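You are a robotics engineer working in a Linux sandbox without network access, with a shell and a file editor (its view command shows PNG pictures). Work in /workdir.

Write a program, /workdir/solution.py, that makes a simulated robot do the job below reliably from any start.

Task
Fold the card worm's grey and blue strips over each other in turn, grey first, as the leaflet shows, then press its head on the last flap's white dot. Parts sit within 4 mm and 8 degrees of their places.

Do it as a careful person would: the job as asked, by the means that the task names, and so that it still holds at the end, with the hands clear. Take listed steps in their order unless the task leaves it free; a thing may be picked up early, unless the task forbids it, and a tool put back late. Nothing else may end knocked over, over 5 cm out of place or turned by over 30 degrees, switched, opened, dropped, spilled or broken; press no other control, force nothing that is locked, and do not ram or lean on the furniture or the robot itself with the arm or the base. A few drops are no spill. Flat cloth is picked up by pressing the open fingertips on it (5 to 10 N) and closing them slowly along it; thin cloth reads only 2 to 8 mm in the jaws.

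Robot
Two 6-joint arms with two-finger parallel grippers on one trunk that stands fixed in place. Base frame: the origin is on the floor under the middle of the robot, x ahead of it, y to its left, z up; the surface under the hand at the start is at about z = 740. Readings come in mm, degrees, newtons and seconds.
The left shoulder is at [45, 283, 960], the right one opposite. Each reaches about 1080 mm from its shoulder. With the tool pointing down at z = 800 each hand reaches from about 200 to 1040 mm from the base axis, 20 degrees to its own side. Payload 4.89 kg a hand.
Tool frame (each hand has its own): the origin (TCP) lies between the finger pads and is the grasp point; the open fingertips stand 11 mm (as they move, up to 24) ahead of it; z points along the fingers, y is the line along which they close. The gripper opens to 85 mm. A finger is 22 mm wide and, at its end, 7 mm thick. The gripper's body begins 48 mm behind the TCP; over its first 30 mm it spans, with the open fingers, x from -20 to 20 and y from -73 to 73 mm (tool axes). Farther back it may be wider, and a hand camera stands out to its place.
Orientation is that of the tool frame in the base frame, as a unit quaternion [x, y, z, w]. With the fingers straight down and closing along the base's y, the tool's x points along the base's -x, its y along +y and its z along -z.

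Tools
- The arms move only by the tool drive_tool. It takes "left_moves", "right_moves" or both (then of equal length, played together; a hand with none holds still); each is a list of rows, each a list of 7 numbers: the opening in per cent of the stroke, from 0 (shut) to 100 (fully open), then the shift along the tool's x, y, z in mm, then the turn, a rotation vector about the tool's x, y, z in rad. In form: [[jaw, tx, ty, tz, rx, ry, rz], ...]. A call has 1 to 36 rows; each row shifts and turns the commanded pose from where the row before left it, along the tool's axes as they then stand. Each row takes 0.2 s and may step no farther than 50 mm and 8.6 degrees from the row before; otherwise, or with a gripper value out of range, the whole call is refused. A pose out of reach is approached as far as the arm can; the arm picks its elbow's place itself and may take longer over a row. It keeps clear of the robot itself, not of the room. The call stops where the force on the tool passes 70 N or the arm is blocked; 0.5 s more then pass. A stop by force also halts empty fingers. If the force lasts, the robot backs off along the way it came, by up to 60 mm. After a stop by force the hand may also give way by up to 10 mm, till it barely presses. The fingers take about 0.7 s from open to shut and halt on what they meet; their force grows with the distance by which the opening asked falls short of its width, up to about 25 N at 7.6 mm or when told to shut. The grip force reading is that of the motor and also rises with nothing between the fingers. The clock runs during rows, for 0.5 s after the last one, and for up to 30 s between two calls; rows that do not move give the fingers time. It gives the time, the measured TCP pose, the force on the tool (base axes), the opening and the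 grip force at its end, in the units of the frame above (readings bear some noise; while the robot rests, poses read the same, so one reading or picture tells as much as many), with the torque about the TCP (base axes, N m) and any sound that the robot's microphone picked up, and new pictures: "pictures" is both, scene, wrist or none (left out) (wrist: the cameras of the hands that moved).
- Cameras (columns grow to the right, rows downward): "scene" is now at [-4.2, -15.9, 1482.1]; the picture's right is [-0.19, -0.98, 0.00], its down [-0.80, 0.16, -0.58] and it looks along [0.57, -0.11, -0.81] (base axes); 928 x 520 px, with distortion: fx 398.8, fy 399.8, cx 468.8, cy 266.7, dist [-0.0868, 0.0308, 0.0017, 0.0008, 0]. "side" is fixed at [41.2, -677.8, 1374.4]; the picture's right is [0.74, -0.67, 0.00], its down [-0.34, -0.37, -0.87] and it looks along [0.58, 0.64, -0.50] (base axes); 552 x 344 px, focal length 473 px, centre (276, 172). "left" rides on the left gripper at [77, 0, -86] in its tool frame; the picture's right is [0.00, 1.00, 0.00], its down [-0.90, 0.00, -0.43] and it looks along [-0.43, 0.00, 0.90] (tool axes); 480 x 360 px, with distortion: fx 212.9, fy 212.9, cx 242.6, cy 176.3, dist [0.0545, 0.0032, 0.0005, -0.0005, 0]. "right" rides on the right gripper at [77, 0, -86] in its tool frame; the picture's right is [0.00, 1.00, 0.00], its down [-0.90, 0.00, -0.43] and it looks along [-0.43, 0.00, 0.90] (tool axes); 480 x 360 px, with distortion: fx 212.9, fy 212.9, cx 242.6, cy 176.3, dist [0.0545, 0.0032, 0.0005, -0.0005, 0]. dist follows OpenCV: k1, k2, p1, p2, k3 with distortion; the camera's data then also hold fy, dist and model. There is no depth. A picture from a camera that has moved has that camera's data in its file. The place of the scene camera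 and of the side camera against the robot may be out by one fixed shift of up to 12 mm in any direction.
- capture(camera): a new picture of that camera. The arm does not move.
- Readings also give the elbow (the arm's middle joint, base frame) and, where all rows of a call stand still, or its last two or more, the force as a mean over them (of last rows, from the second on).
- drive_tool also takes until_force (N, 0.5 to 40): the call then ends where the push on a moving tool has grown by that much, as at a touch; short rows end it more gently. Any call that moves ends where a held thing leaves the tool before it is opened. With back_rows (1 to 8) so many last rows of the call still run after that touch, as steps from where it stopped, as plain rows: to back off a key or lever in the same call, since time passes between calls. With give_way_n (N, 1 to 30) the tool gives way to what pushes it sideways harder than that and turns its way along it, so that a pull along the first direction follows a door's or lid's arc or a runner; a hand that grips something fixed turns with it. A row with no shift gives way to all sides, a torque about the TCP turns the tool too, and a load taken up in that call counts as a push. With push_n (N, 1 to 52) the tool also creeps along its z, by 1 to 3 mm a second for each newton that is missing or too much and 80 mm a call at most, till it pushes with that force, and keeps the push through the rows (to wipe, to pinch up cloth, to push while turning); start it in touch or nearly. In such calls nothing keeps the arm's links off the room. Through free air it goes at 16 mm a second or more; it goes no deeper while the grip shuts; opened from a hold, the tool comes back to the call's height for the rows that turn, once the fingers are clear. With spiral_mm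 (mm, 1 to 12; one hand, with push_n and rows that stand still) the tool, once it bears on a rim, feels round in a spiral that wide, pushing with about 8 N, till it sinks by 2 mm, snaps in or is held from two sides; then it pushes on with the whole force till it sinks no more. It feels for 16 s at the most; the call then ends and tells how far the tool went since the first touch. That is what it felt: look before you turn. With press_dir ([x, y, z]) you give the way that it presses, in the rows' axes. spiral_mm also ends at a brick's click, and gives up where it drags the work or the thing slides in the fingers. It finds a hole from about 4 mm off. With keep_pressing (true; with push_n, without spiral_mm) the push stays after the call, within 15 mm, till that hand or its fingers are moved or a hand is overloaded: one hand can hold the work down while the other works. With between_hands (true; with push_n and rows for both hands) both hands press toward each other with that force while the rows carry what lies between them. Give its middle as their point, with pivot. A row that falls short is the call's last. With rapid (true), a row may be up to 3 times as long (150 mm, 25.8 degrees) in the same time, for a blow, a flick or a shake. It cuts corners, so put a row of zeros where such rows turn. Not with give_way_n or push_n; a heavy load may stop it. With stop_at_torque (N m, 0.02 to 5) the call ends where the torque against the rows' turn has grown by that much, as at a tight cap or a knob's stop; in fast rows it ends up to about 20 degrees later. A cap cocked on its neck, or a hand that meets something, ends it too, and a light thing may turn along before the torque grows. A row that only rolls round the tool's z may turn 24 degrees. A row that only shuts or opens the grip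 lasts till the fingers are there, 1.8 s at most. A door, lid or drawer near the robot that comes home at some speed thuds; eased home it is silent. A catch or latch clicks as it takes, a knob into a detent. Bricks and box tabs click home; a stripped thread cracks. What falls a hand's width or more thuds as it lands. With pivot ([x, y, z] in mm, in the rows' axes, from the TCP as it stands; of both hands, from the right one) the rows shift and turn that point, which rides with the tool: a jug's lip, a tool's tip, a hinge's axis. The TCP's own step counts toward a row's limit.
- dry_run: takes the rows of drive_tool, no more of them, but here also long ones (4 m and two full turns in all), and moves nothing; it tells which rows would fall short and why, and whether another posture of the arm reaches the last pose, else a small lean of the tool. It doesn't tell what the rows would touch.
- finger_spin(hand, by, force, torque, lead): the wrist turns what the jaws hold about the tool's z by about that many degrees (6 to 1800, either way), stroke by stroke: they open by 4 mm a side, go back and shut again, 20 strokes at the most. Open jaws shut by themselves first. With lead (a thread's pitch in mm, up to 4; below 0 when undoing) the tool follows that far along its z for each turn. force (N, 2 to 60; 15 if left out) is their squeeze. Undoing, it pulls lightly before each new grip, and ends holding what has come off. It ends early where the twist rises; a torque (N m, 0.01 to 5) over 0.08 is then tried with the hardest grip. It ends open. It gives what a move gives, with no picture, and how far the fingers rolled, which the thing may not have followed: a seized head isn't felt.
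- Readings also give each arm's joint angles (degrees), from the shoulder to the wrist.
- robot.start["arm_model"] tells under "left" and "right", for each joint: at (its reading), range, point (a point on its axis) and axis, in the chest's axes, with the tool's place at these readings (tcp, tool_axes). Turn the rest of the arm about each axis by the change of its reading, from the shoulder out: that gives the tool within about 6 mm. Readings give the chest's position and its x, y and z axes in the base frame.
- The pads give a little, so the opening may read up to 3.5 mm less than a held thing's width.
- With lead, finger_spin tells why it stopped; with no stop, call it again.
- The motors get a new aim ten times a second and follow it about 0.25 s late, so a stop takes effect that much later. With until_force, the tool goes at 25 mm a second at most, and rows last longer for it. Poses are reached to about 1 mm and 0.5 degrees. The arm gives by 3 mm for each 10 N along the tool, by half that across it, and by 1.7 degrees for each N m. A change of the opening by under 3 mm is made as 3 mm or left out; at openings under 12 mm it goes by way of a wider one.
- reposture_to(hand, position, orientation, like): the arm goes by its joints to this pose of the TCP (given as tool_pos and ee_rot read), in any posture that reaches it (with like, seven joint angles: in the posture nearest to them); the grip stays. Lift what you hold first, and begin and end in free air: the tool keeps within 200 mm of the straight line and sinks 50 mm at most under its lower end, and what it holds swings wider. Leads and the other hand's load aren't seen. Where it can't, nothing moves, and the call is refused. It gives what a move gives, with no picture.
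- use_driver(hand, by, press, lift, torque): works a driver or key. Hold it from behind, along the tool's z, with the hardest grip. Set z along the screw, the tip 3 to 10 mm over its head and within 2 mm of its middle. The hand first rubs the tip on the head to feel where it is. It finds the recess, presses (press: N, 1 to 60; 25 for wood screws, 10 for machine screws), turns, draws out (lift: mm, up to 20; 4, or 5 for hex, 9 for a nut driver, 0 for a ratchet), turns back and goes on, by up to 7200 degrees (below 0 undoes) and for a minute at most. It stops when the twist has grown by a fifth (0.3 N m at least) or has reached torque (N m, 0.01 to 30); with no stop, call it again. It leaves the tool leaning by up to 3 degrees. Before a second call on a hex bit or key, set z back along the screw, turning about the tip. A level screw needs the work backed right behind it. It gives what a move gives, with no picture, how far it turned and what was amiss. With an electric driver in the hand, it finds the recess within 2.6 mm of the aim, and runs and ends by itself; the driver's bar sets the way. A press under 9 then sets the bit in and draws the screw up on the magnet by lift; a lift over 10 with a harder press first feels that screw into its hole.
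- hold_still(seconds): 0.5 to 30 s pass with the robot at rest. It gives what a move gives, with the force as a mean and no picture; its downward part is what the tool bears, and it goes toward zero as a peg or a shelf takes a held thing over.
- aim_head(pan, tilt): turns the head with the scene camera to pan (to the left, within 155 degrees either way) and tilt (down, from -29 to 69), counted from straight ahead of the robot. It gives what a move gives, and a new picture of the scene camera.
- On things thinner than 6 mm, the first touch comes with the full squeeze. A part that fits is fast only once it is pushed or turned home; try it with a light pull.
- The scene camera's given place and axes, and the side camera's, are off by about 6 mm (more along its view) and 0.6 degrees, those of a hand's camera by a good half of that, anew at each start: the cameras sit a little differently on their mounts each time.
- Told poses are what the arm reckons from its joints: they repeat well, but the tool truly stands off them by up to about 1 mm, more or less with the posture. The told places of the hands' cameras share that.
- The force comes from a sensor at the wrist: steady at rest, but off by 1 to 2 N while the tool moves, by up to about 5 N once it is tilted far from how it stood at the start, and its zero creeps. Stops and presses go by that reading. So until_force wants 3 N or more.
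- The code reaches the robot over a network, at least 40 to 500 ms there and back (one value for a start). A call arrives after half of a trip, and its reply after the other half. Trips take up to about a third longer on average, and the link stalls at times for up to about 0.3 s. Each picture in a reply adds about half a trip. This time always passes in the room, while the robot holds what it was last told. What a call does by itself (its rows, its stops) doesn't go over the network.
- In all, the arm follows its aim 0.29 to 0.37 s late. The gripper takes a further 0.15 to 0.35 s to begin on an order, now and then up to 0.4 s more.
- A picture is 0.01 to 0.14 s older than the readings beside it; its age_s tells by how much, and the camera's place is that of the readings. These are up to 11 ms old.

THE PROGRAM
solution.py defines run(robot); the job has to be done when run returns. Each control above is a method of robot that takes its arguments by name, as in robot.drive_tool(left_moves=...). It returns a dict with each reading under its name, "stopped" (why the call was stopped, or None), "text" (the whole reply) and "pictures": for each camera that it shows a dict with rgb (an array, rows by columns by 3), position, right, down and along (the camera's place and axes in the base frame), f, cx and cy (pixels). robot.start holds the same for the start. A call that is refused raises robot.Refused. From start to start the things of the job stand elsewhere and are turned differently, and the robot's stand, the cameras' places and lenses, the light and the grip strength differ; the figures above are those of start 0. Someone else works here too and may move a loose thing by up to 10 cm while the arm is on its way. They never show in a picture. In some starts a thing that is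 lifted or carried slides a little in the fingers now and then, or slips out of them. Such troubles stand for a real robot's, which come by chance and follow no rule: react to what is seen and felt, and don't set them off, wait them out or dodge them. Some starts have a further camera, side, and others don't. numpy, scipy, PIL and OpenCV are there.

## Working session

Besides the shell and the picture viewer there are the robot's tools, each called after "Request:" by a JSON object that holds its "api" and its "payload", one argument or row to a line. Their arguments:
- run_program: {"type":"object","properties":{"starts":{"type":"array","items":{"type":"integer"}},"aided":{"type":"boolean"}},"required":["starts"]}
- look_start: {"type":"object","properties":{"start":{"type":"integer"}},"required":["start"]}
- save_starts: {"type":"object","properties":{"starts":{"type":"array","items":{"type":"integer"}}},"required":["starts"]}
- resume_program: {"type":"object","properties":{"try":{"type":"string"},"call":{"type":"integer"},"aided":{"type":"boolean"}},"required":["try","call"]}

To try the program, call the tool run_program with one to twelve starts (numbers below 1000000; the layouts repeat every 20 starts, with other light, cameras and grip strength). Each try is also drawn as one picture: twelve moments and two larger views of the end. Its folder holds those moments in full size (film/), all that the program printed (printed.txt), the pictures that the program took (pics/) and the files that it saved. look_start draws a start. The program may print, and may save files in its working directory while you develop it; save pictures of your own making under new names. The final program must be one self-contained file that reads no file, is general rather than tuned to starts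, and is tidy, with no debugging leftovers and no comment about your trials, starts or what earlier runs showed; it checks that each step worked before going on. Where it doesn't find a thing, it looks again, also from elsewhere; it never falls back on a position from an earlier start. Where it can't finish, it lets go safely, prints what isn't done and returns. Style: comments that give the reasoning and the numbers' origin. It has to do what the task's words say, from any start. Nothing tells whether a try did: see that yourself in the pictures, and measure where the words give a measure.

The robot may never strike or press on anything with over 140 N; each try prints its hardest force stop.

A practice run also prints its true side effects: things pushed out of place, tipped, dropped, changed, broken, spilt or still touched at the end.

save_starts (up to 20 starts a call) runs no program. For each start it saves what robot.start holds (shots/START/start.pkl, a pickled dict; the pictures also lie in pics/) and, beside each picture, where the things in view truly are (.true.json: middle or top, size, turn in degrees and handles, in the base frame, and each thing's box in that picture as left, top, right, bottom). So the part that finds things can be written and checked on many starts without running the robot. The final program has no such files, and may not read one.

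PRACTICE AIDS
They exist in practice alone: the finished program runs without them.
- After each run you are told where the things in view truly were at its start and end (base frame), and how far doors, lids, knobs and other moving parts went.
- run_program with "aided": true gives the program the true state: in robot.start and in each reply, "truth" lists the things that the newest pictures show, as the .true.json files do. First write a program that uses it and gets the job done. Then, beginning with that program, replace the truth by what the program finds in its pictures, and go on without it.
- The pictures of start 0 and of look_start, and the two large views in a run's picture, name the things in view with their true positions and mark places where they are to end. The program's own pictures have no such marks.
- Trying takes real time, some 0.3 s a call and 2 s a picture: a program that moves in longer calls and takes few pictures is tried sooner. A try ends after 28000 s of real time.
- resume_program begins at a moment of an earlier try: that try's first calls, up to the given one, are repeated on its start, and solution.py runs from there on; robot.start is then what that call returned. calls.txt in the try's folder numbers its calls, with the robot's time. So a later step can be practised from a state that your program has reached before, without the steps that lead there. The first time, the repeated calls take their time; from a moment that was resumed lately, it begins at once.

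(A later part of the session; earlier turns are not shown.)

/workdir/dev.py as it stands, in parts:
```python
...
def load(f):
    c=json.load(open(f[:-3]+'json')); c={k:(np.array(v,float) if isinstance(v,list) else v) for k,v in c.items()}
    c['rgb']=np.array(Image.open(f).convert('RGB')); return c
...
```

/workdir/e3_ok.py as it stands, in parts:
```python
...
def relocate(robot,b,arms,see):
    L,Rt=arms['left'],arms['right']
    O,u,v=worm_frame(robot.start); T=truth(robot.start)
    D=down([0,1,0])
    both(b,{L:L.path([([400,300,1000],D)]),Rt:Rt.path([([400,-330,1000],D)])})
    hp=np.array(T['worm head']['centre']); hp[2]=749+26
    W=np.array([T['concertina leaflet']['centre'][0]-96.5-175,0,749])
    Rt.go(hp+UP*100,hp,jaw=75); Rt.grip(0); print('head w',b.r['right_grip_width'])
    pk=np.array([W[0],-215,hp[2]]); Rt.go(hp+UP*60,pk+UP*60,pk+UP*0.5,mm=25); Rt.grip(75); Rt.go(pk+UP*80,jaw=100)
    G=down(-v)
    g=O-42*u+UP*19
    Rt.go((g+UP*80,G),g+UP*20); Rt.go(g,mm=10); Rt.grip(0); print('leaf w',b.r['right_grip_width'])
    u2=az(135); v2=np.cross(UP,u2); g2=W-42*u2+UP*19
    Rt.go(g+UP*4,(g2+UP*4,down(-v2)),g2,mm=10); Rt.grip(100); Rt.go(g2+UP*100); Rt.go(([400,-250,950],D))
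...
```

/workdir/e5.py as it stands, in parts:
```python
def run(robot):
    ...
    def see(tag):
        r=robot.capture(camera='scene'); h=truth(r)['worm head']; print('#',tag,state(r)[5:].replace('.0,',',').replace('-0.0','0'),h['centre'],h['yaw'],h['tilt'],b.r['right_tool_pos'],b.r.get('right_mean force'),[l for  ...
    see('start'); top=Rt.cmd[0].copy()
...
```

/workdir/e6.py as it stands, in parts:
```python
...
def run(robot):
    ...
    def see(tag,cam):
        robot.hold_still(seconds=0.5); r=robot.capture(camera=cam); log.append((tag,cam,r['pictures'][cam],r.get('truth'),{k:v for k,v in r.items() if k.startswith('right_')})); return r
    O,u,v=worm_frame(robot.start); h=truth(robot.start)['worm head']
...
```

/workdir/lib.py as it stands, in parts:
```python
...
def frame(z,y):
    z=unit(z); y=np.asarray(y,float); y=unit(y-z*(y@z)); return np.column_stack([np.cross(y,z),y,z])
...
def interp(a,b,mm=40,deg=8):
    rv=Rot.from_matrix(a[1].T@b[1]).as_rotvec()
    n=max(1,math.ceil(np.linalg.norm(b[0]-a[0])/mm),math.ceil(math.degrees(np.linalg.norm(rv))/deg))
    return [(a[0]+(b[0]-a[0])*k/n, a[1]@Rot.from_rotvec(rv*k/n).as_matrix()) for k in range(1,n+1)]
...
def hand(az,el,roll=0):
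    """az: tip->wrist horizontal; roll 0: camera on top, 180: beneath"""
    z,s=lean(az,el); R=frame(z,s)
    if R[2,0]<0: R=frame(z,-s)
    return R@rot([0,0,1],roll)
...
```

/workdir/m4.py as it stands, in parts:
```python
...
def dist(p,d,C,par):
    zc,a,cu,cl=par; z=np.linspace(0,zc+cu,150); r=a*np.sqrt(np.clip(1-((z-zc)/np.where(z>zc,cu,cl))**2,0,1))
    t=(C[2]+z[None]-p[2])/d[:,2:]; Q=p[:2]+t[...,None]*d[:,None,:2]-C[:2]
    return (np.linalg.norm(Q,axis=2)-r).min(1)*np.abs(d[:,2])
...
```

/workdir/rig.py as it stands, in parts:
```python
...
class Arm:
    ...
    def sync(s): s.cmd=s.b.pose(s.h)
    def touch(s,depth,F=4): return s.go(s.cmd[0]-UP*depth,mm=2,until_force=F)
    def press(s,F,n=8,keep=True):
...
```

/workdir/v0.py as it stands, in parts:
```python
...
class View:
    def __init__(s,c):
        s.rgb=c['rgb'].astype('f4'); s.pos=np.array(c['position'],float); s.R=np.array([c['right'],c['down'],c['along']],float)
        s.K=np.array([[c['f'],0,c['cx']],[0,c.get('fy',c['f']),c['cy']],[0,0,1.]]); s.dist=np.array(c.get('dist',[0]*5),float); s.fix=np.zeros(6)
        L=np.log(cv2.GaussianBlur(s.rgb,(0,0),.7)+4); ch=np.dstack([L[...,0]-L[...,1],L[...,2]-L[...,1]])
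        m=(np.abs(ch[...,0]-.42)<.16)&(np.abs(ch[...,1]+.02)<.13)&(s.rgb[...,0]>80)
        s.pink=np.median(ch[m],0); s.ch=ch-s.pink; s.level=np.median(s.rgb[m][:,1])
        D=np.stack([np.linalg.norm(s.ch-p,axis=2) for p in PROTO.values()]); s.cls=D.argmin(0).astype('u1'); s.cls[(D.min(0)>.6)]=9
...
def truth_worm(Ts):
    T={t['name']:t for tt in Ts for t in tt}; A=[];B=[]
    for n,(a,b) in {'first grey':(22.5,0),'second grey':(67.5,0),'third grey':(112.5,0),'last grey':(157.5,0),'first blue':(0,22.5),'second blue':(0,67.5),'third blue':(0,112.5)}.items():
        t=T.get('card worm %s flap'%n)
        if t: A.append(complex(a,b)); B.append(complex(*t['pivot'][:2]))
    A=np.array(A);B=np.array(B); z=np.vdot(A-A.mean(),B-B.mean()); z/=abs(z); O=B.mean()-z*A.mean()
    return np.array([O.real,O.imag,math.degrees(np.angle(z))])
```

```bash
cd /workdir && cat > worm.py <<'E'
"""Fold the card worm's strips over each other and stick its head on."""
import math

import cv2
import numpy as np
from scipy.optimize import least_squares
from scipy.spatial import cKDTree
from scipy.spatial.transform import Rotation

UP = np.array([0.0, 0.0, 1.0])
BOARD_TOP = 749.0
PLATFORM_FRONT = 160.0
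LEAF_THICK = 12.0
LEAF_ALONG = [-82.5, -78, -70, -60, -50, -40, -30, -20, -10, 0, 10, 20, 30, 35, 40, 45, 48, 54.5]
LEAF_HALF = [0, 3.4, 10.6, 18.7, 25.7, 31.7, 36.9, 41.1, 44.1, 45.6, 45.5, 43.5, 38.9, 35.4, 31, 24.9, 18.7, 0]
HINGE = 22.5
STRIP_END = (222.5, 183.0)
STRIP_NAME = ("grey", "blue")
FOLDS = 7
FOLDED = 150
HEAD_TIPS = np.array([[-3.1, 11.1, 44.4], [-3.1, -11.1, 44.4]])
HEAD_EYES = np.array([[14.6, 7.1, 25.3], [14.6, -7.1, 25.3]])
HEAD_MIDDLE = 13.0
HEAD_GRIP = 26.0
LEAF_GRIP = (-42.0, 0.0, 19.0)
WORK_HEADING = 135.0
WORK_GAP = 175.0
WRIST_RANGE = (80.0, 350.0)
SHUT_TIP = 24.0
PARK = {"left": (380.0, 400.0, 1000.0), "right": (380.0, -400.0, 1000.0)}
COLOURS = {"pink": (0, 0), "green": (-1.06, -0.57), "blue": (-1.28, 0.37),
           "grey": (-0.32, 0), "yellow": (-0.16, -1.1), "red": (1.0, 0)}
PINK, GREEN, BLUE, GREY, YELLOW, RED, OTHER, UNSEEN = range(8)
CAMERAS = ("scene", "left", "right")


class Trouble(Exception):
    """A step did not go as planned."""


def note(*words):
    pass


# ------------------------------------------------------------------ geometry

def unit(vector):
    return np.asarray(vector, float) / np.linalg.norm(vector)


def toward(degrees):
    return np.array([math.cos(math.radians(degrees)), math.sin(math.radians(degrees)), 0.0])


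def heading_of(vector):
    return math.degrees(math.atan2(vector[1], vector[0]))


def wrap(degrees):
    return (degrees + 180) % 360 - 180


def turn(axis, degrees):
    return Rotation.from_rotvec(unit(axis) * math.radians(degrees)).as_matrix()


def apart(a, b):
    return math.hypot(a[0] - b[0], a[1] - b[1])


def gap(points, others):
    return cKDTree(np.reshape(others, (-1, 3))[:, :2]).query(np.asarray(points)[..., :2])[0]


class Place:
    def __init__(self, origin, heading):
        self.origin, self.heading = np.array(origin, float), heading
        self.axes = np.array([toward(heading), toward(heading + 90), UP])

    def __call__(self, *local):
        return self.origin + np.asarray(local[0] if len(local) == 1 else local, float) @ self.axes

    def local(self, points):
        return (points - self.origin) @ self.axes.T

    def turned(self, degrees):
        return Place(self.origin, self.heading + degrees)

    def near(self, other, mm, degrees):
        return apart(self.origin, other.origin) < mm and abs(wrap(self.heading - other.heading)) < degrees


def leaf_outline():
    along = np.r_[LEAF_ALONG, LEAF_ALONG[-2::-1]]
    across = np.r_[np.negative(LEAF_HALF), LEAF_HALF[-2::-1]]
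    run = np.r_[0, np.cumsum(np.hypot(np.diff(along), np.diff(across)))]
    steps = np.linspace(4, run[-1] - 4, 121)
    corners = np.c_[np.interp(steps, run, along), np.interp(steps, run, across), 0 * steps]
    normals = np.cross(np.diff(corners, axis=0), UP)
    return (corners[1:] + corners[:-1]) / 2, normals / np.linalg.norm(normals, axis=1)[:, None]


LEAF, LEAF_NORMALS = leaf_outline()


def hinge_height(fold):
    return 25.5 + 2 * fold


def strip_length(fold):
    return STRIP_END[fold % 2] - HINGE - 2 * HINGE * (fold // 2)


def footprint(done):
    parts = [LEAF[::3]]
    for fold in (done, done + 1):
        reach = np.linspace(0, HINGE + strip_length(fold), 24)
        strip = [(along, across, 0) for along in reach for across in (-20, 0, 20)]
        parts.append(Place((0, 0, 0), 90 * fold)(strip))
    return np.vstack(parts)


def upright(heading):
    return np.column_stack([toward(heading), toward(heading - 90), -UP])


def wrist_heading(degrees):
    return (degrees - 35) % 360 + 35


def wrist_allows(degrees):
    return WRIST_RANGE[0] <= degrees <= WRIST_RANGE[1]


# -------------------------------------------------------------------- vision

class View:
    def __init__(self, camera, picture, mounts):
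        self.index, self.mounts = CAMERAS.index(camera), mounts
        self.rgb = picture["rgb"].astype(np.float32)
        self.position = np.array(picture["position"], float)
        self.axes = np.array([picture["right"], picture["down"], picture["along"]], float)
        self.lens = np.array([[picture["f"], 0, picture["cx"]],
                              [0, picture.get("fy", picture["f"]), picture["cy"]], [0, 0, 1.0]])
        self.dist = np.array(picture.get("dist", np.zeros(5)), float)
        smooth = cv2.GaussianBlur(self.rgb, (0, 0), 0.7)
        logs = np.log(smooth + 4)
        hue = logs[..., [0, 2]] - logs[..., [1]]
        board = (np.abs(hue - (0.42, -0.02)) < (0.16, 0.13)).all(axis=2) & (smooth[..., 0] > 80)
        seen = board.sum() > 500
        self.pink = np.median(hue[board], axis=0) if seen else np.array([0.42, -0.02])
        self.level = np.median(smooth[board][:, 1]) if seen else 125.0
        off = np.stack([np.linalg.norm(hue - self.pink - colour, axis=2) for colour in COLOURS.values()])
        self.colours = off.argmin(axis=0).astype(np.uint8)
        dark = (smooth[..., 1] < 0.3 * self.level) & np.isin(self.colours, (PINK, GREY))
        self.colours[dark | (off.min(axis=0) > 0.6)] = OTHER

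    def camera(self, mounts=None):
        mount = (self.mounts if mounts is None else mounts)[self.index]
        return (self.position + mount[3:] @ self.axes,
                Rotation.from_rotvec(np.radians(mount[:3])).as_matrix().T @ self.axes)

    def project(self, points, mounts=None):
        eye, axes = self.camera(mounts)
        local = (points - eye) @ axes.T
        depth = np.maximum(local[..., 2], 1.0)
        x, y = local[..., 0] / depth, local[..., 1] / depth
        k1, k2, p1, p2 = self.dist[:4]
        r2 = x * x + y * y
        grow = 1 + k1 * r2 + k2 * r2 * r2
        bent = np.stack([x * grow + 2 * p1 * x * y + p2 * (r2 + 2 * x * x),
                         y * grow + p1 * (r2 + 2 * y * y) + 2 * p2 * x * y], axis=-1)
        return np.clip(bent * np.diag(self.lens)[:2] + self.lens[:2, 2], -5000, 5000)

    def cast(self, pixels, height):
        eye, axes = self.camera()
        flat = cv2.undistortPoints(np.reshape(pixels, (-1, 1, 2)).astype(float), self.lens, self.dist)[:, 0]
        rays = np.c_[flat, np.ones(len(flat))] @ axes
        return eye + rays * ((height - eye[2]) / np.minimum(rays[:, 2:], -1e-3))

    def scale(self, point):
        eye, axes = self.camera()
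        return self.lens[0, 0] / max((point - eye) @ axes[2], 1.0)

    def sample(self, pixels):
        column, row = np.moveaxis(np.rint(pixels).astype(int), -1, 0)
        rows, columns = self.colours.shape
        inside = (column >= 0) & (column < columns) & (row >= 0) & (row < rows)
        return np.where(inside, self.colours[row % rows, column % columns], UNSEEN)

    def colour_at(self, points):
        return self.sample(self.project(points))

    def blobs(self, colour):
        count, labels = cv2.connectedComponents((self.colours == colour).astype(np.uint8))
        sizes = np.bincount(labels.ravel())
        return [np.argwhere(labels == label)[:, ::-1] for label in range(1, count) if sizes[label] >= 12]

    def leaf_edges(self, pixels, normals, reach):
        steps = np.arange(-reach - 4, reach + 4.1, 0.5)
        lines = (pixels[:, None] + steps[:, None] * normals[:, None]).astype(np.float32)
        rgb = cv2.remap(self.rgb, lines[..., 0], lines[..., 1], cv2.INTER_LINEAR)
        colours = self.sample(lines)
        green = unit(np.exp(np.insert(self.pink + COLOURS["green"], 1, 0)))
        foreign = np.linalg.norm(np.cross(rgb, green), axis=2)
        rise = foreign[:, 10:-6] + foreign[:, 9:-7] - foreign[:, 7:-9] - foreign[:, 6:-10]
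        crossing = ((colours[:, :-16] == GREEN) & (colours[:, 2:-14] == GREEN)
                    & (colours[:, 14:-2] == PINK) & (colours[:, 16:] == PINK))
        best = np.where(crossing, rise, 0)[:, 1:-1].argmax(axis=1) + 1
        each = np.arange(len(pixels))
        before, peak, after = (rise[each, best + shift] for shift in (-1, 0, 1))
        found = crossing[each, best] & (peak > 10) & (peak >= before) & (peak >= after)
        offset = steps[8 + best] + 0.25 * (before - after) / np.minimum(before - 2 * peak + after, -1e-3)
        return pixels + offset[:, None] * normals, found


def ground_grid(low, high, height, step):
    x, y = np.meshgrid(np.arange(low[0], high[0], step), np.arange(low[1], high[1], step), indexing="ij")
    return np.stack([x, y, np.full_like(x, height, dtype=float)], axis=-1)


class Board:
    def __init__(self, place, half):
        self.place, self.half = place, np.array(half)
        self.front = place(half[0], 0, 0)[0]

    def margin(self, points):
        return (self.half - np.abs(self.place.local(points)[..., :2])).min(axis=-1)

    def to_leaflet(self, points):
        return self.half[0] - self.place.local(points)[..., 0]

    def grid(self, height, step, border=0):
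        return ground_grid(self.place.origin[:2] - self.half - border,
                           self.place.origin[:2] + self.half + border, height, step)

    def holds(self, points):
        return (self.margin(points) > -120) & (self.to_leaflet(points) > 0)


def find_board(view, height):
    grid = ground_grid((PLATFORM_FRONT, -550), (950, 550), height, 2.0)
    pink = cv2.morphologyEx((view.colour_at(grid) == PINK).astype(np.uint8), cv2.MORPH_OPEN, np.ones((9, 9)))
    joined = cv2.morphologyEx(pink, cv2.MORPH_CLOSE, np.ones((31, 31)))
    count, labels, stats, _ = cv2.connectedComponentsWithStats(joined)
    if count < 2:
        return None
    points = grid[(labels == 1 + stats[1:, cv2.CC_STAT_AREA].argmax()) & (pink > 0)]
    middle, size, heading = cv2.minAreaRect(points[:, :2].astype(np.float32))
    quarters = round(heading / 90)
    size = size[::-1] if quarters % 2 else size
    if not (280 < size[0] < 380 and 400 < size[1] < 480):
        return None
    return Board(Place((*middle, height), heading - 90 * quarters), np.divide(size, 2))


def find_leaf(view, board, height):
    step, half = 3.0, 32
    grid = board.grid(height + 0.7 * LEAF_THICK, step, 100)
    colours = view.colour_at(grid)
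    green = ((colours == GREEN) & board.holds(grid)).astype(np.float32)
    pink = (colours == PINK).astype(np.float32)
    best = (0, None, None)
    for heading in range(0, 360, 5):
        shapes = np.zeros((2, 2 * half + 1, 2 * half + 1), np.uint8)
        for shape, grow in zip(shapes, (0, 10)):
            outline = Place((0, 0, 0), heading)(LEAF + grow * LEAF_NORMALS)[:, 1::-1] / step + half
            cv2.fillPoly(shape, [np.rint(16 * outline).astype(np.int32)], 1, shift=4)
        inside, ring = shapes[0].astype(np.float32), (shapes[1] - shapes[0]).astype(np.float32)
        score = cv2.filter2D(green, -1, inside - ring) - cv2.filter2D(pink, -1, inside)
        at = np.unravel_index(score.argmax(), score.shape)
        if score[at] > best[0]:
            best = (score[at], at, heading)
    if best[0] * step ** 2 < 1200:
        return None
    return Place((*grid[best[1]][:2], height), best[2])


class Rim:
    def __init__(self, view, worm):
        self.view, self.worm = view, worm
        for reach in (8, 4, 3):
            self.trace(reach)
            if len(self.points) < 20:
                return
            fit = least_squares(lambda x: self.misfit(self.shifted(x)), np.zeros(3), loss="soft_l1")
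            self.worm = self.shifted(fit.x)

    def shifted(self, x):
        return Place(self.worm.origin + (x[0], x[1], 0), self.worm.heading + x[2])

    def trace(self, reach):
        view, worm = self.view, self.worm
        outward = LEAF_NORMALS @ worm.axes
        wall_hidden = np.sum(outward * (view.camera()[0] - worm(LEAF)), axis=1) < 0
        points = LEAF + np.outer(wall_hidden, LEAF_THICK * UP)
        pixels = view.project(worm(points))
        normals = (view.project(worm(points) + np.cross(UP, outward)) - pixels) @ [[0, 1], [-1, 0]]
        normals /= np.linalg.norm(normals, axis=1)[:, None] + 1e-9
        edges, found = view.leaf_edges(pixels, normals, max(2, round(reach * view.scale(worm.origin))))
        self.points, self.edges, self.normals = points[found], edges[found], normals[found]

    def misfit(self, worm, mounts=None, shift=0):
        return np.sum((self.view.project(worm(self.points) + shift, mounts) - self.edges) * self.normals, axis=1)


class Eyes:
    def __init__(self, robot):
        self.robot = robot
        self.mounts = np.zeros((3, 6))
        self.weights = np.diag(1 / np.array([[0.6] * 3 + [5, 5, 9]] + 2 * [[0.35] * 3 + [2.5, 2.5, 4.5]]).ravel())

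    def look(self, *cameras):
        self.robot.hold_still(seconds=0.5)
        return [View(camera, self.robot.capture(camera=camera)["pictures"][camera], self.mounts)
                for camera in cameras]

    def find_worm(self, views, board, height, learn=True):
        rims = []
        for view in views:
            rough = find_leaf(view, board, height)
            rim = rough and Rim(view, rough)
            if rim and len(rim.points) >= 20:
                rims.append(rim)
        if not rims:
            return None
        first = max(rims, key=lambda rim: (rim.view.index > 0, len(rim.points)))
        rims = [rim for rim in rims if rim.worm.near(first.worm, 45, 10)]

        def misfits(x):
            worm, change, own = first.shifted(x), x[3:21], x[21:].reshape(-1, 4)
            mounts = self.mounts + change.reshape(3, 6)
            edges = [(rim.misfit(worm, mounts, each[:3]) + each[3]) / 0.7 for rim, each in zip(rims, own)]
            return np.concatenate([self.weights @ change, (own / (0.6, 0.6, 0.6, 0.3)).ravel(), *edges])

        fit = least_squares(misfits, np.zeros(21 + 4 * len(rims)))
        known = 18 + 4 * len(rims)
        strain, scatter = np.sum(fit.fun[:known] ** 2), np.sqrt(np.mean(fit.fun[known:] ** 2)) * 0.7
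        note("fit", [(CAMERAS[r.view.index][0], len(r.points)) for r in rims], round(strain, 1), round(scatter, 2))
        if strain > 60 or scatter > 1.0:
            return None
        if learn:
            self.mounts += fit.x[3:21].reshape(3, 6)
            spread = np.linalg.inv(fit.jac.T @ fit.jac)[3:21, 3:21]
            self.weights = np.linalg.cholesky(np.linalg.inv(spread)).T
        return first.shifted(fit.x)


def strip_angle(views, worm, fold):
    flap = worm.turned(90 * fold)
    colour = (GREY, BLUE)[fold % 2]
    reach, across = (x.ravel() for x in np.meshgrid(np.linspace(12, min(strip_length(fold) - 5, 110), 16),
                                                    np.linspace(-16, 16, 7)))
    angles = np.arange(-20, 195, 2)
    scores = []
    for angle in np.radians(angles):
        points = flap(np.c_[HINGE + reach * math.cos(angle), across, hinge_height(fold) + reach * math.sin(angle)])
        seen = np.concatenate([view.colour_at(points) for view in views])
        scores.append(np.sum(seen == colour) / max(np.sum(seen != UNSEEN), len(points)))
    scores = np.array(scores)
    angle = np.median(angles[scores > scores.max() - 0.02])
    note("angle", angle, round(scores.max(), 2), "else", round(scores[np.abs(angles - angle) > 30].max(), 2))
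    return angle if scores.max() > 0.55 else None


def find_dome(view, board, height):
    best = None
    for blob in view.blobs(YELLOW):
        moments = cv2.moments(cv2.convexHull(blob.astype(np.int32)))
        if moments["m00"] < 12:
            continue
        middle = view.cast(np.array([moments["m10"], moments["m01"]]) / moments["m00"], height + HEAD_MIDDLE)[0]
        area = moments["m00"] / view.scale(middle) ** 2
        if board.holds(middle) and 600 < area < 2600 and (best is None or area > best[0]):
            best = (area, middle - HEAD_MIDDLE * UP)
    return best and best[1]


def find_head(view, board, height):
    dome = find_dome(view, board, height)
    if dome is None:
        return None
    tips = [view.cast(blob.mean(axis=0), height + HEAD_TIPS[0, 2])[0]
            for blob in sorted(view.blobs(RED), key=len, reverse=True)]
    tips = [tip for tip in tips if apart(tip, dome) < 25][:2]
    if len(tips) < 2 or abs(apart(*tips) - 2 * HEAD_TIPS[0, 1]) > 3:
        return None
    choices = []
    for side in (90, -90):
        heading = heading_of(tips[0] - tips[1]) + side
        head = Place(Place(np.mean(tips, axis=0), heading)(-HEAD_TIPS.mean(axis=0)), heading)
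        whites = head([eye + (0, across, 0) for eye in HEAD_EYES for across in (-3.5, 0, 3.5)])
        choices.append((apart(head.origin, dome) + 4 * np.mean(view.colour_at(whites) == YELLOW), head))
    note("head", [round(c[0], 1) for c in choices], round(apart(*tips), 1))
    head = min(choices, key=lambda choice: choice[0])[1]
    return head if apart(head.origin, dome) < 6 else None


# ---------------------------------------------------------------------- arms

class Arm:
    def __init__(self, robot, readings, name):
        self.robot, self.readings, self.name = robot, readings, name
        self.jaw = 100.0
        self.aim = self.pose()

    def pose(self):
        return (np.array(self.readings[self.name + "_tool_pos"], float),
                Rotation.from_quat(self.readings[self.name + "_ee_rot"]).as_matrix())

    def width(self):
        return self.readings[self.name + "_grip_width"]

    def route(self, *stops, step=40.0):
        path, (position, axes) = [], self.aim
        for stop in stops:
            goal, goal_axes = stop if isinstance(stop, tuple) else (stop, axes)
            swing = Rotation.from_matrix(axes.T @ goal_axes).as_rotvec()
            count = math.ceil(max(np.linalg.norm(goal - position) / step, np.linalg.norm(swing) / math.radians(8), 1))
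            path += [(position + (goal - position) * part, axes @ Rotation.from_rotvec(swing * part).as_matrix())
                     for part in np.arange(1, count + 1) / count]
            position, axes = goal, goal_axes
        return path

    def swing(self, goal, heading, step=40.0):
        start, first = self.aim[0], wrist_heading(heading_of(self.aim[1][:, 0]))
        return self.route(*[(start + (goal - start) * part, upright(first + (heading - first) * part))
                            for part in ((0.5, 1) if abs(heading - first) > 120 else (1,))], step=step)

    def rows(self, path):
        rows = []
        for position, axes in path:
            shift = self.aim[1].T @ (position - self.aim[0])
            swing = Rotation.from_matrix(self.aim[1].T @ axes).as_rotvec()
            rows.append([float(value) for value in (self.jaw, *shift, *swing)])
            self.aim = (position, axes)
        return rows

    def drive(self, path, **options):
        return drive({self: path}, **options)

    def go(self, *stops, step=40.0):
        self.drive(self.route(*stops, step=step))

    def creep(self, goal, force, step):
        return self.drive(self.route(goal, step=step), until_force=force)

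    def grip(self, jaw):
        self.jaw = jaw
        self.drive([self.aim])

    def press(self, force, path, keep=False):
        self.drive(path, push_n=force, press_dir=[float(x) for x in -UP @ self.aim[1]], keep_pressing=keep)

    def ease(self, shift):
        path = self.route(self.aim[0] + shift, step=8)
        self.drive(path + path[-1:], exact=False)
        self.aim = self.pose()

    def tip_height(self):
        position, axes = self.pose()
        return position[2] + SHUT_TIP * axes[2, 2] - 7 * abs(axes[2, 1])


def drive(paths, exact=True, **options):
    arms = list(paths)
    robot, readings = arms[0].robot, arms[0].readings
    count = max(len(path) for path in paths.values())
    padded = {arm: path + path[-1:] * (count - len(path)) for arm, path in paths.items()}
    for start in range(0, count, 36):
        moves = {arm.name + "_moves": arm.rows(padded[arm][start:start + 36]) for arm in arms}
        readings.update(robot.drive_tool(**moves, **options))
        if readings["stopped"]:
            for arm in arms:
                arm.aim = arm.pose()
            if "until_force" in options:
                return True
            raise Trouble(readings["stopped"])
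    if exact and "push_n" not in options:
        for arm in arms:
            if np.linalg.norm(arm.pose()[0] - arm.aim[0]) > 8:
                arm.aim = arm.pose()
                raise Trouble("the %s hand fell short of its aim" % arm.name)
    return False


def slanted(arm, heading, slope=44.0):
    along = -(toward(heading) * math.cos(math.radians(slope)) + UP * math.sin(math.radians(slope)))
    camera = toward(heading + (CAMERA_SIDE if arm.name == "left" else -CAMERA_SIDE))
    return np.column_stack([camera, np.cross(along, camera), along])


CAMERA_SIDE = 90


def shut_tip(point, axes):
    return point - SHUT_TIP * axes[:, 2], axes


def lower_finger(point, axes):
    return point + 42.5 * np.sign(axes[2, 1]) * axes[:, 1] - 11 * axes[:, 2], axes


# ----------------------------------------------------------------------- job

class Job:
    def __init__(self, robot):
        self.robot = robot
        readings = dict(robot.start)
        self.left, self.right = Arm(robot, readings, "left"), Arm(robot, readings, "right")
        self.eyes = Eyes(robot)
        self.height = BOARD_TOP
        self.board = self.worm = self.dome = None
        self.done = 0
        self.head_on = False

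    def retry(self, step, times):
        for attempt in range(times):
            try:
                if step(attempt):
                    return
                reason = "it did not take"
            except (Trouble, self.robot.Refused) as trouble:
                reason = str(trouble)
                note("TROUBLE", reason[:150])
                self.withdraw()
        raise GiveUp(reason)

    def withdraw(self):
        for arm in sorted((self.left, self.right), key=lambda arm: arm.pose()[0][1] * 0):
            try:
                position, axes = arm.aim = arm.pose()
                if position[2] > self.height + 130:
                    continue
                if axes[2, 2] < -0.95:
                    if 30 < arm.width() < 78 and arm.jaw == 0:
                        arm.creep(position - UP * (position[2] - self.height - 15), 3, 2)
                    arm.grip(100)
                else:
                    arm.ease(-35 * axes[:, 2])
                arm.ease(UP * max(self.height + 135 - arm.aim[0][2], 0))
            except Trouble:
                pass

    def park(self, *arms):
        paths = {}
        for arm in arms:
            arm.jaw = 100
            goal = np.array(PARK[arm.name])
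            paths[arm] = arm.swing(goal, 180) if arm.aim[1][2, 2] < -0.95 else arm.route((goal, upright(180)))
        drive(paths)

    def hover(self, point, heading, rise=90):
        arm = self.right
        arm.jaw = 100
        goal = point - 45 * toward(heading) + rise * UP
        if apart(goal, arm.aim[0]) > 150:
            arm.drive(arm.swing(np.array([*goal[:2], max(goal[2], self.height + 130)]), heading))
        arm.drive(arm.swing(goal, heading))

    def survey(self):
        self.park(self.left, self.right)
        self.worm = self.dome = None
        for pan, tilt in ((0, 60), (-20, 50), (20, 50), (0, 60)):
            self.robot.aim_head(pan=pan, tilt=tilt)
            view, = self.eyes.look("scene")
            self.board = find_board(view, self.height) or self.board
            if self.board and self.search(view):
                return
        if not self.board:
            raise Trouble("the board is not in sight")
        for along, across in ((-40, -110), (-40, 110), (60, 110), (60, -110)):
            self.hover(self.board.place(along, across, 0), 180, 200)
            if self.search(self.eyes.look("right")[0]):
                return
        raise Trouble("the worm or its head is not in sight")

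    def search(self, view):
        self.worm = find_leaf(view, self.board, self.height) or self.worm
        dome = find_dome(view, self.board, self.height)
        self.dome = self.dome if dome is None else dome
        return self.worm and self.dome is not None

    def measure_worm(self):
        views = []
        for heading in (270, 90):
            self.hover(self.worm.origin, heading, 100)
            views += self.eyes.look("right", "scene")
        worm = self.eyes.find_worm(views, self.board, self.height)
        if worm is None:
            raise Trouble("the worm is not where it was seen")
        self.worm = worm

    def work_place(self):
        y = np.clip(0, self.board.place.origin[1] - 110, self.board.place.origin[1] + 110)
        return Place((self.board.front - WORK_GAP, y, self.height), WORK_HEADING)

    def worm_way(self):
        start, goal = self.worm, self.work_place()
        if start.near(goal, 12, 5):
            return []
        swing, shape = wrap(goal.heading - start.heading), footprint(self.done)
        count = math.ceil(max(abs(swing) / 4, apart(start.origin, goal.origin) / 10))
        way = []
        for part in np.arange(1, count + 1) / count:
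            place = Place(start.origin + (goal.origin - start.origin) * part, start.heading + swing * part)
            points = place(shape)
            shift = min(max(PLATFORM_FRONT + 15 - points[:, 0].min(), 0), self.board.to_leaflet(points).min() - 15)
            way.append(Place(place.origin + (shift, 0, 0), place.heading))
        return way

    def arrange(self, attempt):
        self.survey()
        if not self.eyes.mounts.any():
            self.measure_worm()
            self.survey()
        way = self.worm_way()
        work = way[-1] if way else self.worm
        swept = [place(footprint(self.done)) for place in [self.worm] + way]
        folded = [work(footprint(done)) for done in range(self.done, FOLDS + 1)]

        def clear_of_way(spots):
            return gap(spots, swept) - 45 if way else np.full(len(spots), 99.0)

        def clear_of_folds(spots):
            return np.minimum(gap(spots, folded) - 45, gap(spots, work.origin) - 170)

        here = self.dome[None]
        if clear_of_way(here)[0] > 0 and way:
            self.move_worm()
        elif clear_of_way(here)[0] > 0 and clear_of_folds(here)[0] > 0:
            self.measure_worm()
            return True
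        else:
            spots = self.board.grid(self.height, 10).reshape(-1, 3)
            spots = spots[(self.board.margin(spots) > 30) & (self.board.to_leaflet(spots) > 60)
                          & (gap(spots, swept[0]) > 55)]
            score = (3 * np.minimum(clear_of_way(spots), 15) + np.minimum(clear_of_folds(spots), 20)
                     - 0.02 * gap(spots, here) - 0.05 * np.abs(spots[:, 0] - work.origin[0]))
            self.move_head(spots[score.argmax()])
        return False

    def move_worm(self):
        arm = self.right
        swing = wrap(WORK_HEADING - self.worm.heading)
        headings = [end - swing for end in (WORK_HEADING, WORK_HEADING + 180)]
        heading = min(headings, key=lambda h: max(WRIST_RANGE[0] - h, h - WRIST_RANGE[1], -15))
        self.hover(self.worm(LEAF_GRIP), heading, 70)
        worm = self.eyes.find_worm(self.eyes.look("right", "scene"), self.board, self.height)
        if not (worm and worm.near(self.worm, 20, 10)):
            raise Trouble("the worm is not where it was seen")
        heading += wrap(worm.heading - self.worm.heading)
        self.worm = worm
        note("worm", worm)
        arm.go((worm(LEAF_GRIP) + 45 * UP, upright(heading)))
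        if arm.creep(worm(LEAF_GRIP), 5, 4):
            raise Trouble("the fingers met something beside the leaf")
        arm.grip(0)
        note("leaf width", arm.width())
        if not 64 < arm.width() < 80:
            raise Trouble("the leaf is not in the jaws")
        stops = [(place(LEAF_GRIP) + 4 * UP, upright(heading + place.heading - worm.heading))
                 for place in [worm] + self.worm_way()]
        arm.go(*stops, step=10)
        arm.creep(arm.aim[0] - 4 * UP, 3, 1)
        arm.grip(100)
        arm.ease(90 * UP)

    def take_head(self, face=None):
        arm = self.right
        heading = 215
        self.hover(self.dome, heading, 95)
        head = find_head(self.eyes.look("right")[0], self.board, self.height)
        if head is None:
            raise Trouble("the head does not stand where it was seen")
        note("head", head)
        swing = 0 if face is None else wrap(face - head.heading)
        shape = self.worm(footprint(self.done))

        def merit(heading):
            fingers = Place(head.origin, heading)([(x, y, 0) for x in (-11, 11) for y in (-45, 45)])
            body = Place(head.origin, heading)([(100, 0, 0), (0, 60, 0), (0, -60, 0)])
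            return (min(gap(fingers, shape).min(), 15) + min(self.board.to_leaflet(body).min() + 25, 0)
                    - 0.02 * abs(heading + swing / 2 - 215))

        heading = max((h for h in range(80, 351, 5) if wrist_allows(h + swing)), key=merit)
        arm.jaw = 75
        arm.drive(arm.swing(head(0, 0, 78), heading))
        if arm.creep(head(0, 0, HEAD_GRIP), 5, 4):
            raise Trouble("the fingers met something beside the head")
        arm.grip(0)
        note("head width", arm.width())
        held = 36 < arm.width() < 44 and find_head(self.eyes.look("right")[0], self.board, self.height)
        if not held or apart(held.origin, arm.pose()[0]) > 6:
            raise Trouble("the head is not in the middle of the jaws")
        note("held", held)
        return held, heading

    def move_head(self, spot):
        arm = self.right
        head, _ = self.take_head()
        line = np.linspace(head.origin, spot, 40)
        lift = UP * (6 if gap(line, self.worm(footprint(self.done))).min() > 42 else 40 + 5 * self.done)
        arm.go(arm.aim[0] + lift, spot + HEAD_GRIP * UP + lift, spot + (HEAD_GRIP + 6) * UP, step=20)
        arm.creep(spot + HEAD_GRIP * UP, 3, 1.5)
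        arm.grip(75)
        arm.ease(70 * UP)

    def hands_for(self, flap):
        return (self.left, self.right) if flap.axes[1, 1] > 0 else (self.right, self.left)

    def stand_by(self, flap):
        paths = {}
        for arm, side in zip(self.hands_for(flap), (1, -1)):
            arm.jaw = 0
            paths[arm] = arm.route(shut_tip(flap(0, 60 * side, 110), slanted(arm, flap.heading + 90 * side, 60)))
        drive(paths)

    def inspect(self, fold):
        self.stand_by(self.worm.turned(90 * fold))
        views = self.eyes.look(*CAMERAS)
        worm = self.eyes.find_worm(views, self.board, self.height)
        if worm is None:
            return None
        self.worm = worm
        note("worm", worm)
        return strip_angle(views, worm, fold)

    def fold(self, attempt):
        fold, angle = self.done, 0
        if attempt:
            angle = self.inspect(fold)
            if angle is None or (angle < 30 and not self.worm.near(self.work_place(), 25, 8)):
                self.retry(self.arrange, 10)
                return False
        if angle < FOLDED:
            self.turn_flap(fold, angle, 28 + 6 * min(attempt, 3))
            angle = self.inspect(fold)
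        return angle is not None and angle >= FOLDED

    def hold(self, arm, point, axes):
        arm.go(shut_tip(point + 14 * UP, axes), step=15)
        touched = arm.creep(arm.aim[0] - 20 * UP, 4, 2)
        note("hold", round(arm.tip_height() - point[2], 1))
        if not touched or abs(arm.tip_height() - point[2]) > 6:
            raise Trouble("the worm is not under the holding finger")
        arm.press(14, [arm.aim] * 8, keep=True)

    def turn_flap(self, fold, angle, force):
        flap, top = self.worm.turned(90 * fold), hinge_height(fold)
        folder, holder = self.hands_for(flap)
        axes, holder_axes = slanted(folder, flap.heading + 90), slanted(holder, flap.heading - 90)
        self.stand_by(flap)

        def arc(degrees, across=12):
            radius = np.interp(degrees, (0, 90, 150), (40, 34, 24))
            return shut_tip(flap(HINGE + radius * math.cos(math.radians(degrees)), across,
                                 top + radius * math.sin(math.radians(degrees))), axes)

        def hold_leaf():
            across = (32, 34, 32, 40)[fold % 4]
            holder.go(shut_tip(flap(-5, -across, top + 12), holder_axes), step=15)
            self.hold(holder, flap(0, -across, LEAF_THICK), holder_axes)

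        start = max(angle - 32, 10)
        if angle < 75:
            holder.go(shut_tip(flap(-10, -20, top + 45), holder_axes), step=25)
            self.hold(holder, flap(-10, -10, top), holder_axes)
            if angle < 22:
                self.raise_strip(folder, flap, fold)
        else:
            hold_leaf()
        if start > 10:
            folder.go(arc(start, 45)[0] + 40 * UP, arc(start, 45), arc(start), step=15)
        else:
            along, up = (80, 19) if fold % 4 == 2 else (70, top - 17)
            folder.go(*[shut_tip(flap(point), axes) for point in
                        ((along, 42, up + 40), (along, 42, up), (along, 12, up))], step=15)
        if angle < 75:
            folder.go(*[arc(degrees) for degrees in np.arange(98, start - 1, -8)[::-1]], step=8)
            holder.ease(8 * UP)
            hold_leaf()
            start = 98
        folder.go(*[arc(degrees) for degrees in np.arange(146, start, -8)[::-1]], step=8)
        self.press_crease(folder, flap, top, axes, force)
        folder.go(shut_tip(flap(30, 45, top + 35), axes))
        holder.ease(15 * UP - 8 * flap.axes[1])

    def raise_strip(self, folder, flap, fold):
        top = hinge_height(fold)
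        axes = slanted(folder, flap.heading + 90)
        low_axes = slanted(folder, flap.heading + 110, 33) if fold == 2 else axes
        along, up = 88 if fold == 2 else 68, (8, 8, 9.3, 10, 10, 10, 19)[fold]

        def finger(x, y, z, axes=axes):
            return lower_finger(flap(x, y, z), axes)

        folder.go(shut_tip(flap(along, 45, up + 90), low_axes))
        folder.grip(100)
        folder.go(finger(along, 30, up + 30, low_axes), finger(along, 30, up, low_axes), step=25)
        folder.go(finger(along, 10, up, low_axes), step=10)
        folder.go(finger(along, 10, up + 20, low_axes), finger(60, 10, top + 18), finger(50, 10, top + 26), step=6)
        self.robot.hold_still(seconds=5)
        folder.go(finger(75, 10, top + 5), finger(75, 38, top + 5), finger(55, 38, top + 45), step=15)
        folder.grip(0)
        note("raised")

    def press_crease(self, folder, flap, top, axes, force):
        def rocked(point, degrees):
            tilt = turn(flap.axes[1], degrees)
            return shut_tip(point + tilt @ (5 * UP - 4.9 * flap.axes[1]), tilt @ axes)

        folder.go(rocked(flap(HINGE + 0.5, 14, top + 8), 3), step=8)
        if not folder.creep(folder.aim[0] - 14 * UP, 4, 2):
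            raise Trouble("the crease is not under the finger")
        point = folder.aim[0] - rocked(0, 3)[0]
        note("crease", round(folder.tip_height() - flap.origin[2] - top, 1))
        folder.press(force, [rocked(point, degrees) for degrees in np.r_[[3] * 7, np.arange(3, -1.1, -0.5), -1]])
        folder.ease(25 * UP)

    def set_head(self, attempt):
        arm = self.right
        self.survey()
        self.measure_worm()
        held, heading = self.take_head(self.worm.heading + 90)
        grip = Place(arm.pose()[0], heading)
        in_hand, facing = grip.local(held.origin), held.heading - heading

        def over_dot(rise):
            heading_there = heading + wrap(self.worm.heading + 90 - facing - heading)
            dot = Place(self.worm(0, 0, hinge_height(FOLDS) - 1.5 + rise), heading_there)
            return dot(-in_hand), heading_there

        arm.go(arm.aim[0] + 68 * UP, step=15)
        arm.drive(arm.swing(*over_dot(30), step=20))
        views = self.eyes.look("right", "scene")
        grip = Place(arm.pose()[0], heading_of(arm.pose()[1][:, 0]))
        now = find_head(views[0], self.board, grip(in_hand)[2])
        note("slide", now and np.round(grip.local(now.origin) - in_hand, 1), now and round(wrap(now.heading - grip.heading - facing), 1), arm.width())
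        worm = self.eyes.find_worm(views, self.board, self.height)
        note("worm", worm)
        arm.drive(arm.swing(*over_dot(5), step=8))
        for force in (7, 7, 9, 11):
            if not arm.creep(arm.aim[0] - 12 * UP, 3, 0.6):
                raise Trouble("the stack is not under the head")
            note("touch", round(arm.pose()[0][2] - over_dot(0)[0][2], 1), arm.readings["right_ft_force"])
            arm.press(force, [arm.aim] * 12)
            note("pressed", arm.readings["right_mean force"])
            arm.ease(4 * UP)
            arm.go(arm.aim[0] + self.worm.axes[0] * 8, step=3)
            worm = self.eyes.find_worm(self.eyes.look("right", "scene"), self.board, self.height, learn=False)
            note("nudged", worm, worm and np.round(self.worm.local(worm.origin), 1))
            arm.go(arm.aim[0] - self.worm.axes[0] * 8, step=3)
            if worm and self.worm.local(worm.origin)[0] > 4:
                break
        arm.creep(arm.aim[0] - 6 * UP, 3, 0.6)
        arm.grip(75)
        arm.ease(70 * UP)
        self.head_on = True
        return True


class GiveUp(Exception):
    pass


def run(robot):
    job = Job(robot)
    try:
        job.retry(job.arrange, 10)
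        while job.done < FOLDS:
            job.retry(job.fold, 6)
            job.done += 1
        job.retry(job.set_head, 5)
    except GiveUp as reason:
        print("Not finished:", reason)
    job.park(job.left, job.right)
E
python - <<'E'
import sys; sys.path.insert(0,'/workdir')
import worm as w, lib, numpy as np
class A: name='left'
print(np.round(w.slanted(A,135)-lib.hand(w.toward(135),44,90),3))
A.name='right'; print(np.round(w.slanted(A,225)-lib.hand(w.toward(225),44,-90),3))
print(np.round(w.upright(100)-lib.frame([0,0,-1],w.toward(10)),3))
for n in range(8): f=w.footprint(n); print(n,f.min(0),f.max(0))
E
```

```text
[[-0.  0.  0.]
 [ 0.  0.  0.]
 [-0. -0.  0.]]
[[-0. -0.  0.]
 [-0.  0.  0.]
 [-0. -0.  0.]]
[[ 0. -0. -0.]
 [-0. -0. -0.]
 [ 0.  0.  0.]]
0 [-78.20860046 -45.56696993   0.        ] [222.5 183.    0. ]
1 [-177.5         -45.56696993    0.        ] [ 54.03391073 183.           0.        ]
2 [-177.5 -138.     0. ] [54.03391073 45.51970378  0.        ]
3 [ -78.20860046 -138.            0.        ] [132.5         45.51970378   0.        ]
4 [-78.20860046 -45.56696993   0.        ] [132.5  93.    0. ]
5 [-87.5        -45.56696993   0.        ] [54.03391073 93.          0.        ]
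6 [-87.5 -48.    0. ] [54.03391073 45.51970378  0.        ]
7 [-78.20860046 -48.           0.        ] [54.03391073 45.51970378  0.        ]
```

```bash
cd /workdir && cat > t1.py <<'E'
import pickle,json,time,numpy as np,worm as w
from v0 import truth_worm
w.note=lambda *a:print('     ',*a)
for s in range(20):
    r=pickle.load(open(f'shots/{s}/start.pkl','rb')); T=json.load(open(f'shots/{s}/pics/000_scene.true.json'))
    T=T if isinstance(T,list) else T.get('things',T); D={t['name']:t for t in T}
    t0=time.time(); E=w.Eyes(None); V=w.View('scene',r['pictures']['scene'],E.mounts); B=w.find_board(V,749)
    if not B: print(s,'no board'); continue
    p=w.find_leaf(V,B,749); d=w.find_dome(V,B,749); tw=truth_worm([T])
    print(s,np.round(B.half*2),round(B.place.heading,1),'front err',round(B.front-(D['concertina leaflet']['centre'][0]-96.5)) if 'concertina leaflet' in D else None,'worm',p and (np.round(p.origin[:2]-tw[:2]),round(w.wrap(p.heading-tw[2]))),'head',None if d is None or 'worm head' not in D else np.round(d[:2]-D['worm head']['centre'][:2]),round(time.time()-t0,2))
for st in (0,1,5,6,8,12):
    L=pickle.load(open(f'runs/021_start{st}/log.pkl','rb')); tw=truth_worm([l[3] for l in L]); E=w.Eyes(None)
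    Vs=[w.View(l[1],l[2],E.mounts) for l in L]; B=w.find_board(Vs[0],749); t0=time.time()
    p=E.find_worm([Vs[3],Vs[0],Vs[1],Vs[5]],B,749); print(st,np.round(p.origin[:2]-tw[:2],1),round(w.wrap(p.heading-tw[2]),1),round(time.time()-t0,2),np.round(E.mounts[[0,2]],1).tolist())
    for V in (Vs[2],Vs[4]):
        p=E.find_worm([V],B,749,False); print('   single',np.round(p.origin[:2]-tw[:2],1),round(w.wrap(p.heading-tw[2]),1))
    B=w.find_board(Vs[0],749); D={t['name']:t for l in L[:-1] for t in l[3]}; h=D['worm head']
    print('   front',round(B.front-D['concertina leaflet']['centre'][0]+96.5),'dome',np.round(w.find_dome(Vs[0],B,749)[:2]-h['centre'][:2],1))
    w.note=lambda *a:None
    out=[]
    for V in Vs[6:11]:
        H=w.find_head(V,B,749); out.append(H and (*np.round(H.origin[:2]-h['centre'][:2],1).tolist(),round(w.wrap(H.heading-h['yaw']+90),1)))
    print('   head',out)
    w.note=lambda *a:print('     ',*a)
E
python t1.py
```

```text
0 [338. 446.] 0.0 front err 20 worm (array([15., -8.]), 0) head [12. -7.] 0.45
1 [337. 447.] -2.7 front err 18 worm (array([14., -4.]), -3) head [ 9. -2.] 0.39
2 [332. 444.] 2.2 front err -8 worm (array([-11., -10.]), 4) head [-15.  -7.] 0.39
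3 [329. 435.] -0.4 front err 7 worm (array([3., 0.]), 1) head [4. 0.] 0.39
4 [335. 444.] -2.6 front err 10 worm (array([  5., -13.]), 3) head [  2. -11.] 0.39
5 [331. 442.] 0.5 front err 8 worm (array([ 5., -3.]), -3) head [ 3. -5.] 0.39
6 [343. 452.] 3.2 front err 25 worm (array([18., 17.]), -1) head [15. 14.] 0.41
7 [342. 452.] -4.7 front err 16 worm (array([ 9., -4.]), 0) head [6. 3.] 0.41
8 [332. 442.] 0.0 front err -1 worm (array([ -3., -15.]), 1) head [ -6. -12.] 0.39
9 [341. 449.] 4.7 front err 23 worm (array([14., -7.]), 1) head [ 9. -3.] 0.4
10 [336. 447.] -2.1 front err -15 worm (array([-19.,  -8.]), -3) head [-23.  -4.] 0.39
11 [338. 447.] -2.1 front err 19 worm (array([13., 11.]), 5) head [10. 11.] 0.39
12 [332. 441.] -1.4 front err 3 worm (array([-0., 27.]), 1) head [-2. 28.] 0.4
13 [337. 445.] -1.3 front err 9 worm (array([ 4., -3.]), 3) head [-0. -1.] 0.39
14 [340. 449.] -1.9 front err 31 worm (array([23.,  2.]), 2) head [18.  4.] 0.4
15 [331. 439.] 3.2 front err -4 worm (array([-7.,  1.]), -2) head [-7.  2.] 0.38
16 [341. 448.] -2.7 front err 17 worm (array([  9., -13.]), 4) head [ 5. -7.] 0.39
17 [334. 440.] 2.3 front err 10 worm (array([7., 2.]), -2) head [4. 3.] 0.38
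18 [328. 438.] -1.1 front err -7 worm (array([-9., -7.]), 0) head [-8. -7.] 0.39
19 [330. 439.] -0.9 front err 8 worm (array([ 4., 13.]), 1) head [ 4. 13.] 0.39
      fit [('r', 74), ('s', 62), ('r', 69), ('s', 47)] 3.8 0.18
0 [-0.1  0.6] 0.3 1.32 [[-0.7, -0.1, -0.0, -1.5, 3.3, 0.5], [-0.1, -0.0, -0.1, -0.1, -0.1, -5.8]]
      fit [('r', 83)] 0.1 0.16
   single [0.5 0.7] 0.5
      fit [('r', 80)] 0.2 0.5
   single [-0.6  0.7] 0.4
   front 2 dome [-2.2 -0.8]
   head [(-1.0, -0.1, -0.2), (-0.6, 0.8, -1.0), (0.7, 0.4, 0.6), (0.6, -0.4, -0.1), (-0.8, 1.2, 0.6)]
      fit [('r', 81), ('s', 58), ('r', 85), ('s', 39)] 3.3 0.24
1 [-0.   0.3] -0.3 1.37 [[-0.5, -0.1, -0.4, -0.6, 2.9, -1.5], [-0.2, 0.1, 0.1, 2.4, 1.5, 0.2]]
      fit [('r', 83)] 0.4 0.16
   single [-0.2  0.5] -0.1
      fit [('r', 82)] 0.3 0.46
   single [-0.1  0.4] -0.1
   front 4 dome [-3.8 -0.8]
   head [(0.5, 0.1, 0.1), (0.3, -0.0, 0.2), (0.2, 0.0, -0.6), (0.3, 0.2, 0.3), (0.0, -0.8, -0.4)]
      fit [('r', 78), ('s', 77), ('r', 83), ('s', 65)] 3.3 0.16
5 [-0.1  0.1] -0.2 1.39 [[-0.2, -0.4, 0.4, -0.8, 3.3, -2.4], [0.1, 0.1, -0.0, 1.4, -0.6, 3.2]]
      fit [('r', 82)] 0.6 0.2
   single [ 0.3 -0. ] -0.2
      fit [('r', 74)] 0.8 0.23
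   single [0.1 0.2] 0.2
   front 2 dome [-3.1  1. ]
   head [(-0.6, -0.2, 0.2), (-0.3, 0.2, 0.0), (-0.1, -0.4, 0.4), (-0.4, -0.3, 0.6), (-0.2, 0.3, 0.3)]
      fit [('r', 75), ('s', 77), ('r', 74), ('s', 35)] 7.2 0.18
6 [-0.3 -0.7] -0.2 1.41 [[-0.7, 0.8, -0.3, 5.1, 5.1, 3.6], [-0.0, 0.0, 0.1, 1.1, -1.0, 4.0]]
      fit [('r', 83)] 0.0 0.17
   single [ 0.  -0.3] -0.0
      fit [('r', 80)] 0.1 0.19
   single [-0.6 -0.4] -0.3
   front 5 dome [-1.7 -1. ]
   head [(-0.6, -0.8, -0.8), (0.2, -0.2, -0.1), (0.7, -0.2, -0.6), (-0.1, -1.0, 0.6), (-0.4, -0.3, -1.5)]
      fit [('r', 76), ('s', 79), ('r', 73), ('s', 40)] 4.8 0.25
8 [ 0.2 -0.2] -0.1 1.32 [[0.2, -0.6, 0.0, -3.9, 0.8, -0.2], [-0.1, 0.1, -0.0, 1.5, 0.8, 5.7]]
      fit [('r', 83)] 0.5 0.17
   single [ 0.3 -0.3] 0.0
      fit [('r', 79)] 0.7 0.51
   single [0.1 0.3] -0.4
   front 3 dome [-3.7  0.7]
   head [(0.1, 0.6, 1.0), (0.8, 0.3, 0.5), (0.4, -0.3, 1.3), (0.0, -0.3, 0.0), (0.9, -0.3, -0.0)]Traceback (most recent call last):
  File "/workdir/t1.py", line 14, in <module>
    p=E.find_worm([Vs[3],Vs[0],Vs[1],Vs[5]],B,749); print(st,np.round(p.origin[:2]-tw[:2],1),round(w.wrap(p.heading-tw[2]),1),round(time.time()-t0,2),np.round(E.mounts[[0,2]],1).tolist())
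  File "/workdir/worm.py", line 321, in find_worm
    rough = find_leaf(view, board, height)
  File "/workdir/worm.py", line 259, in find_leaf
    grid = board.grid(height + 0.7 * LEAF_THICK, step, 100)
           ^^^^^^^^^^
AttributeError: 'NoneType' object has no attribute 'grid'
```

```bash
cd /workdir && cat > t2.py <<'E'
import pickle,numpy as np,worm as w,cv2
L=pickle.load(open('runs/021_start12/log.pkl','rb')); E=w.Eyes(None); V=w.View('scene',L[0][2],E.mounts)
g=w.ground_grid((160,-550),(950,550),749,2.0); c=V.colour_at(g)
pal=np.array([[230,140,140],[0,160,0],[0,90,220],[130,130,130],[240,220,0],[255,0,0],[0,0,0],[60,0,60]],'u1')
im=np.zeros((520,928+550,3),'u1'); im[:,:928]=L[0][2]['rgb']; im[:395,928:]=pal[c][::-1,::-1]
cv2.imwrite('pics/s.png',im[...,::-1]); print(V.pink,V.level)
E
python t2.py
```

```text
[ 0.4313755  -0.07353973] 136.95691
```

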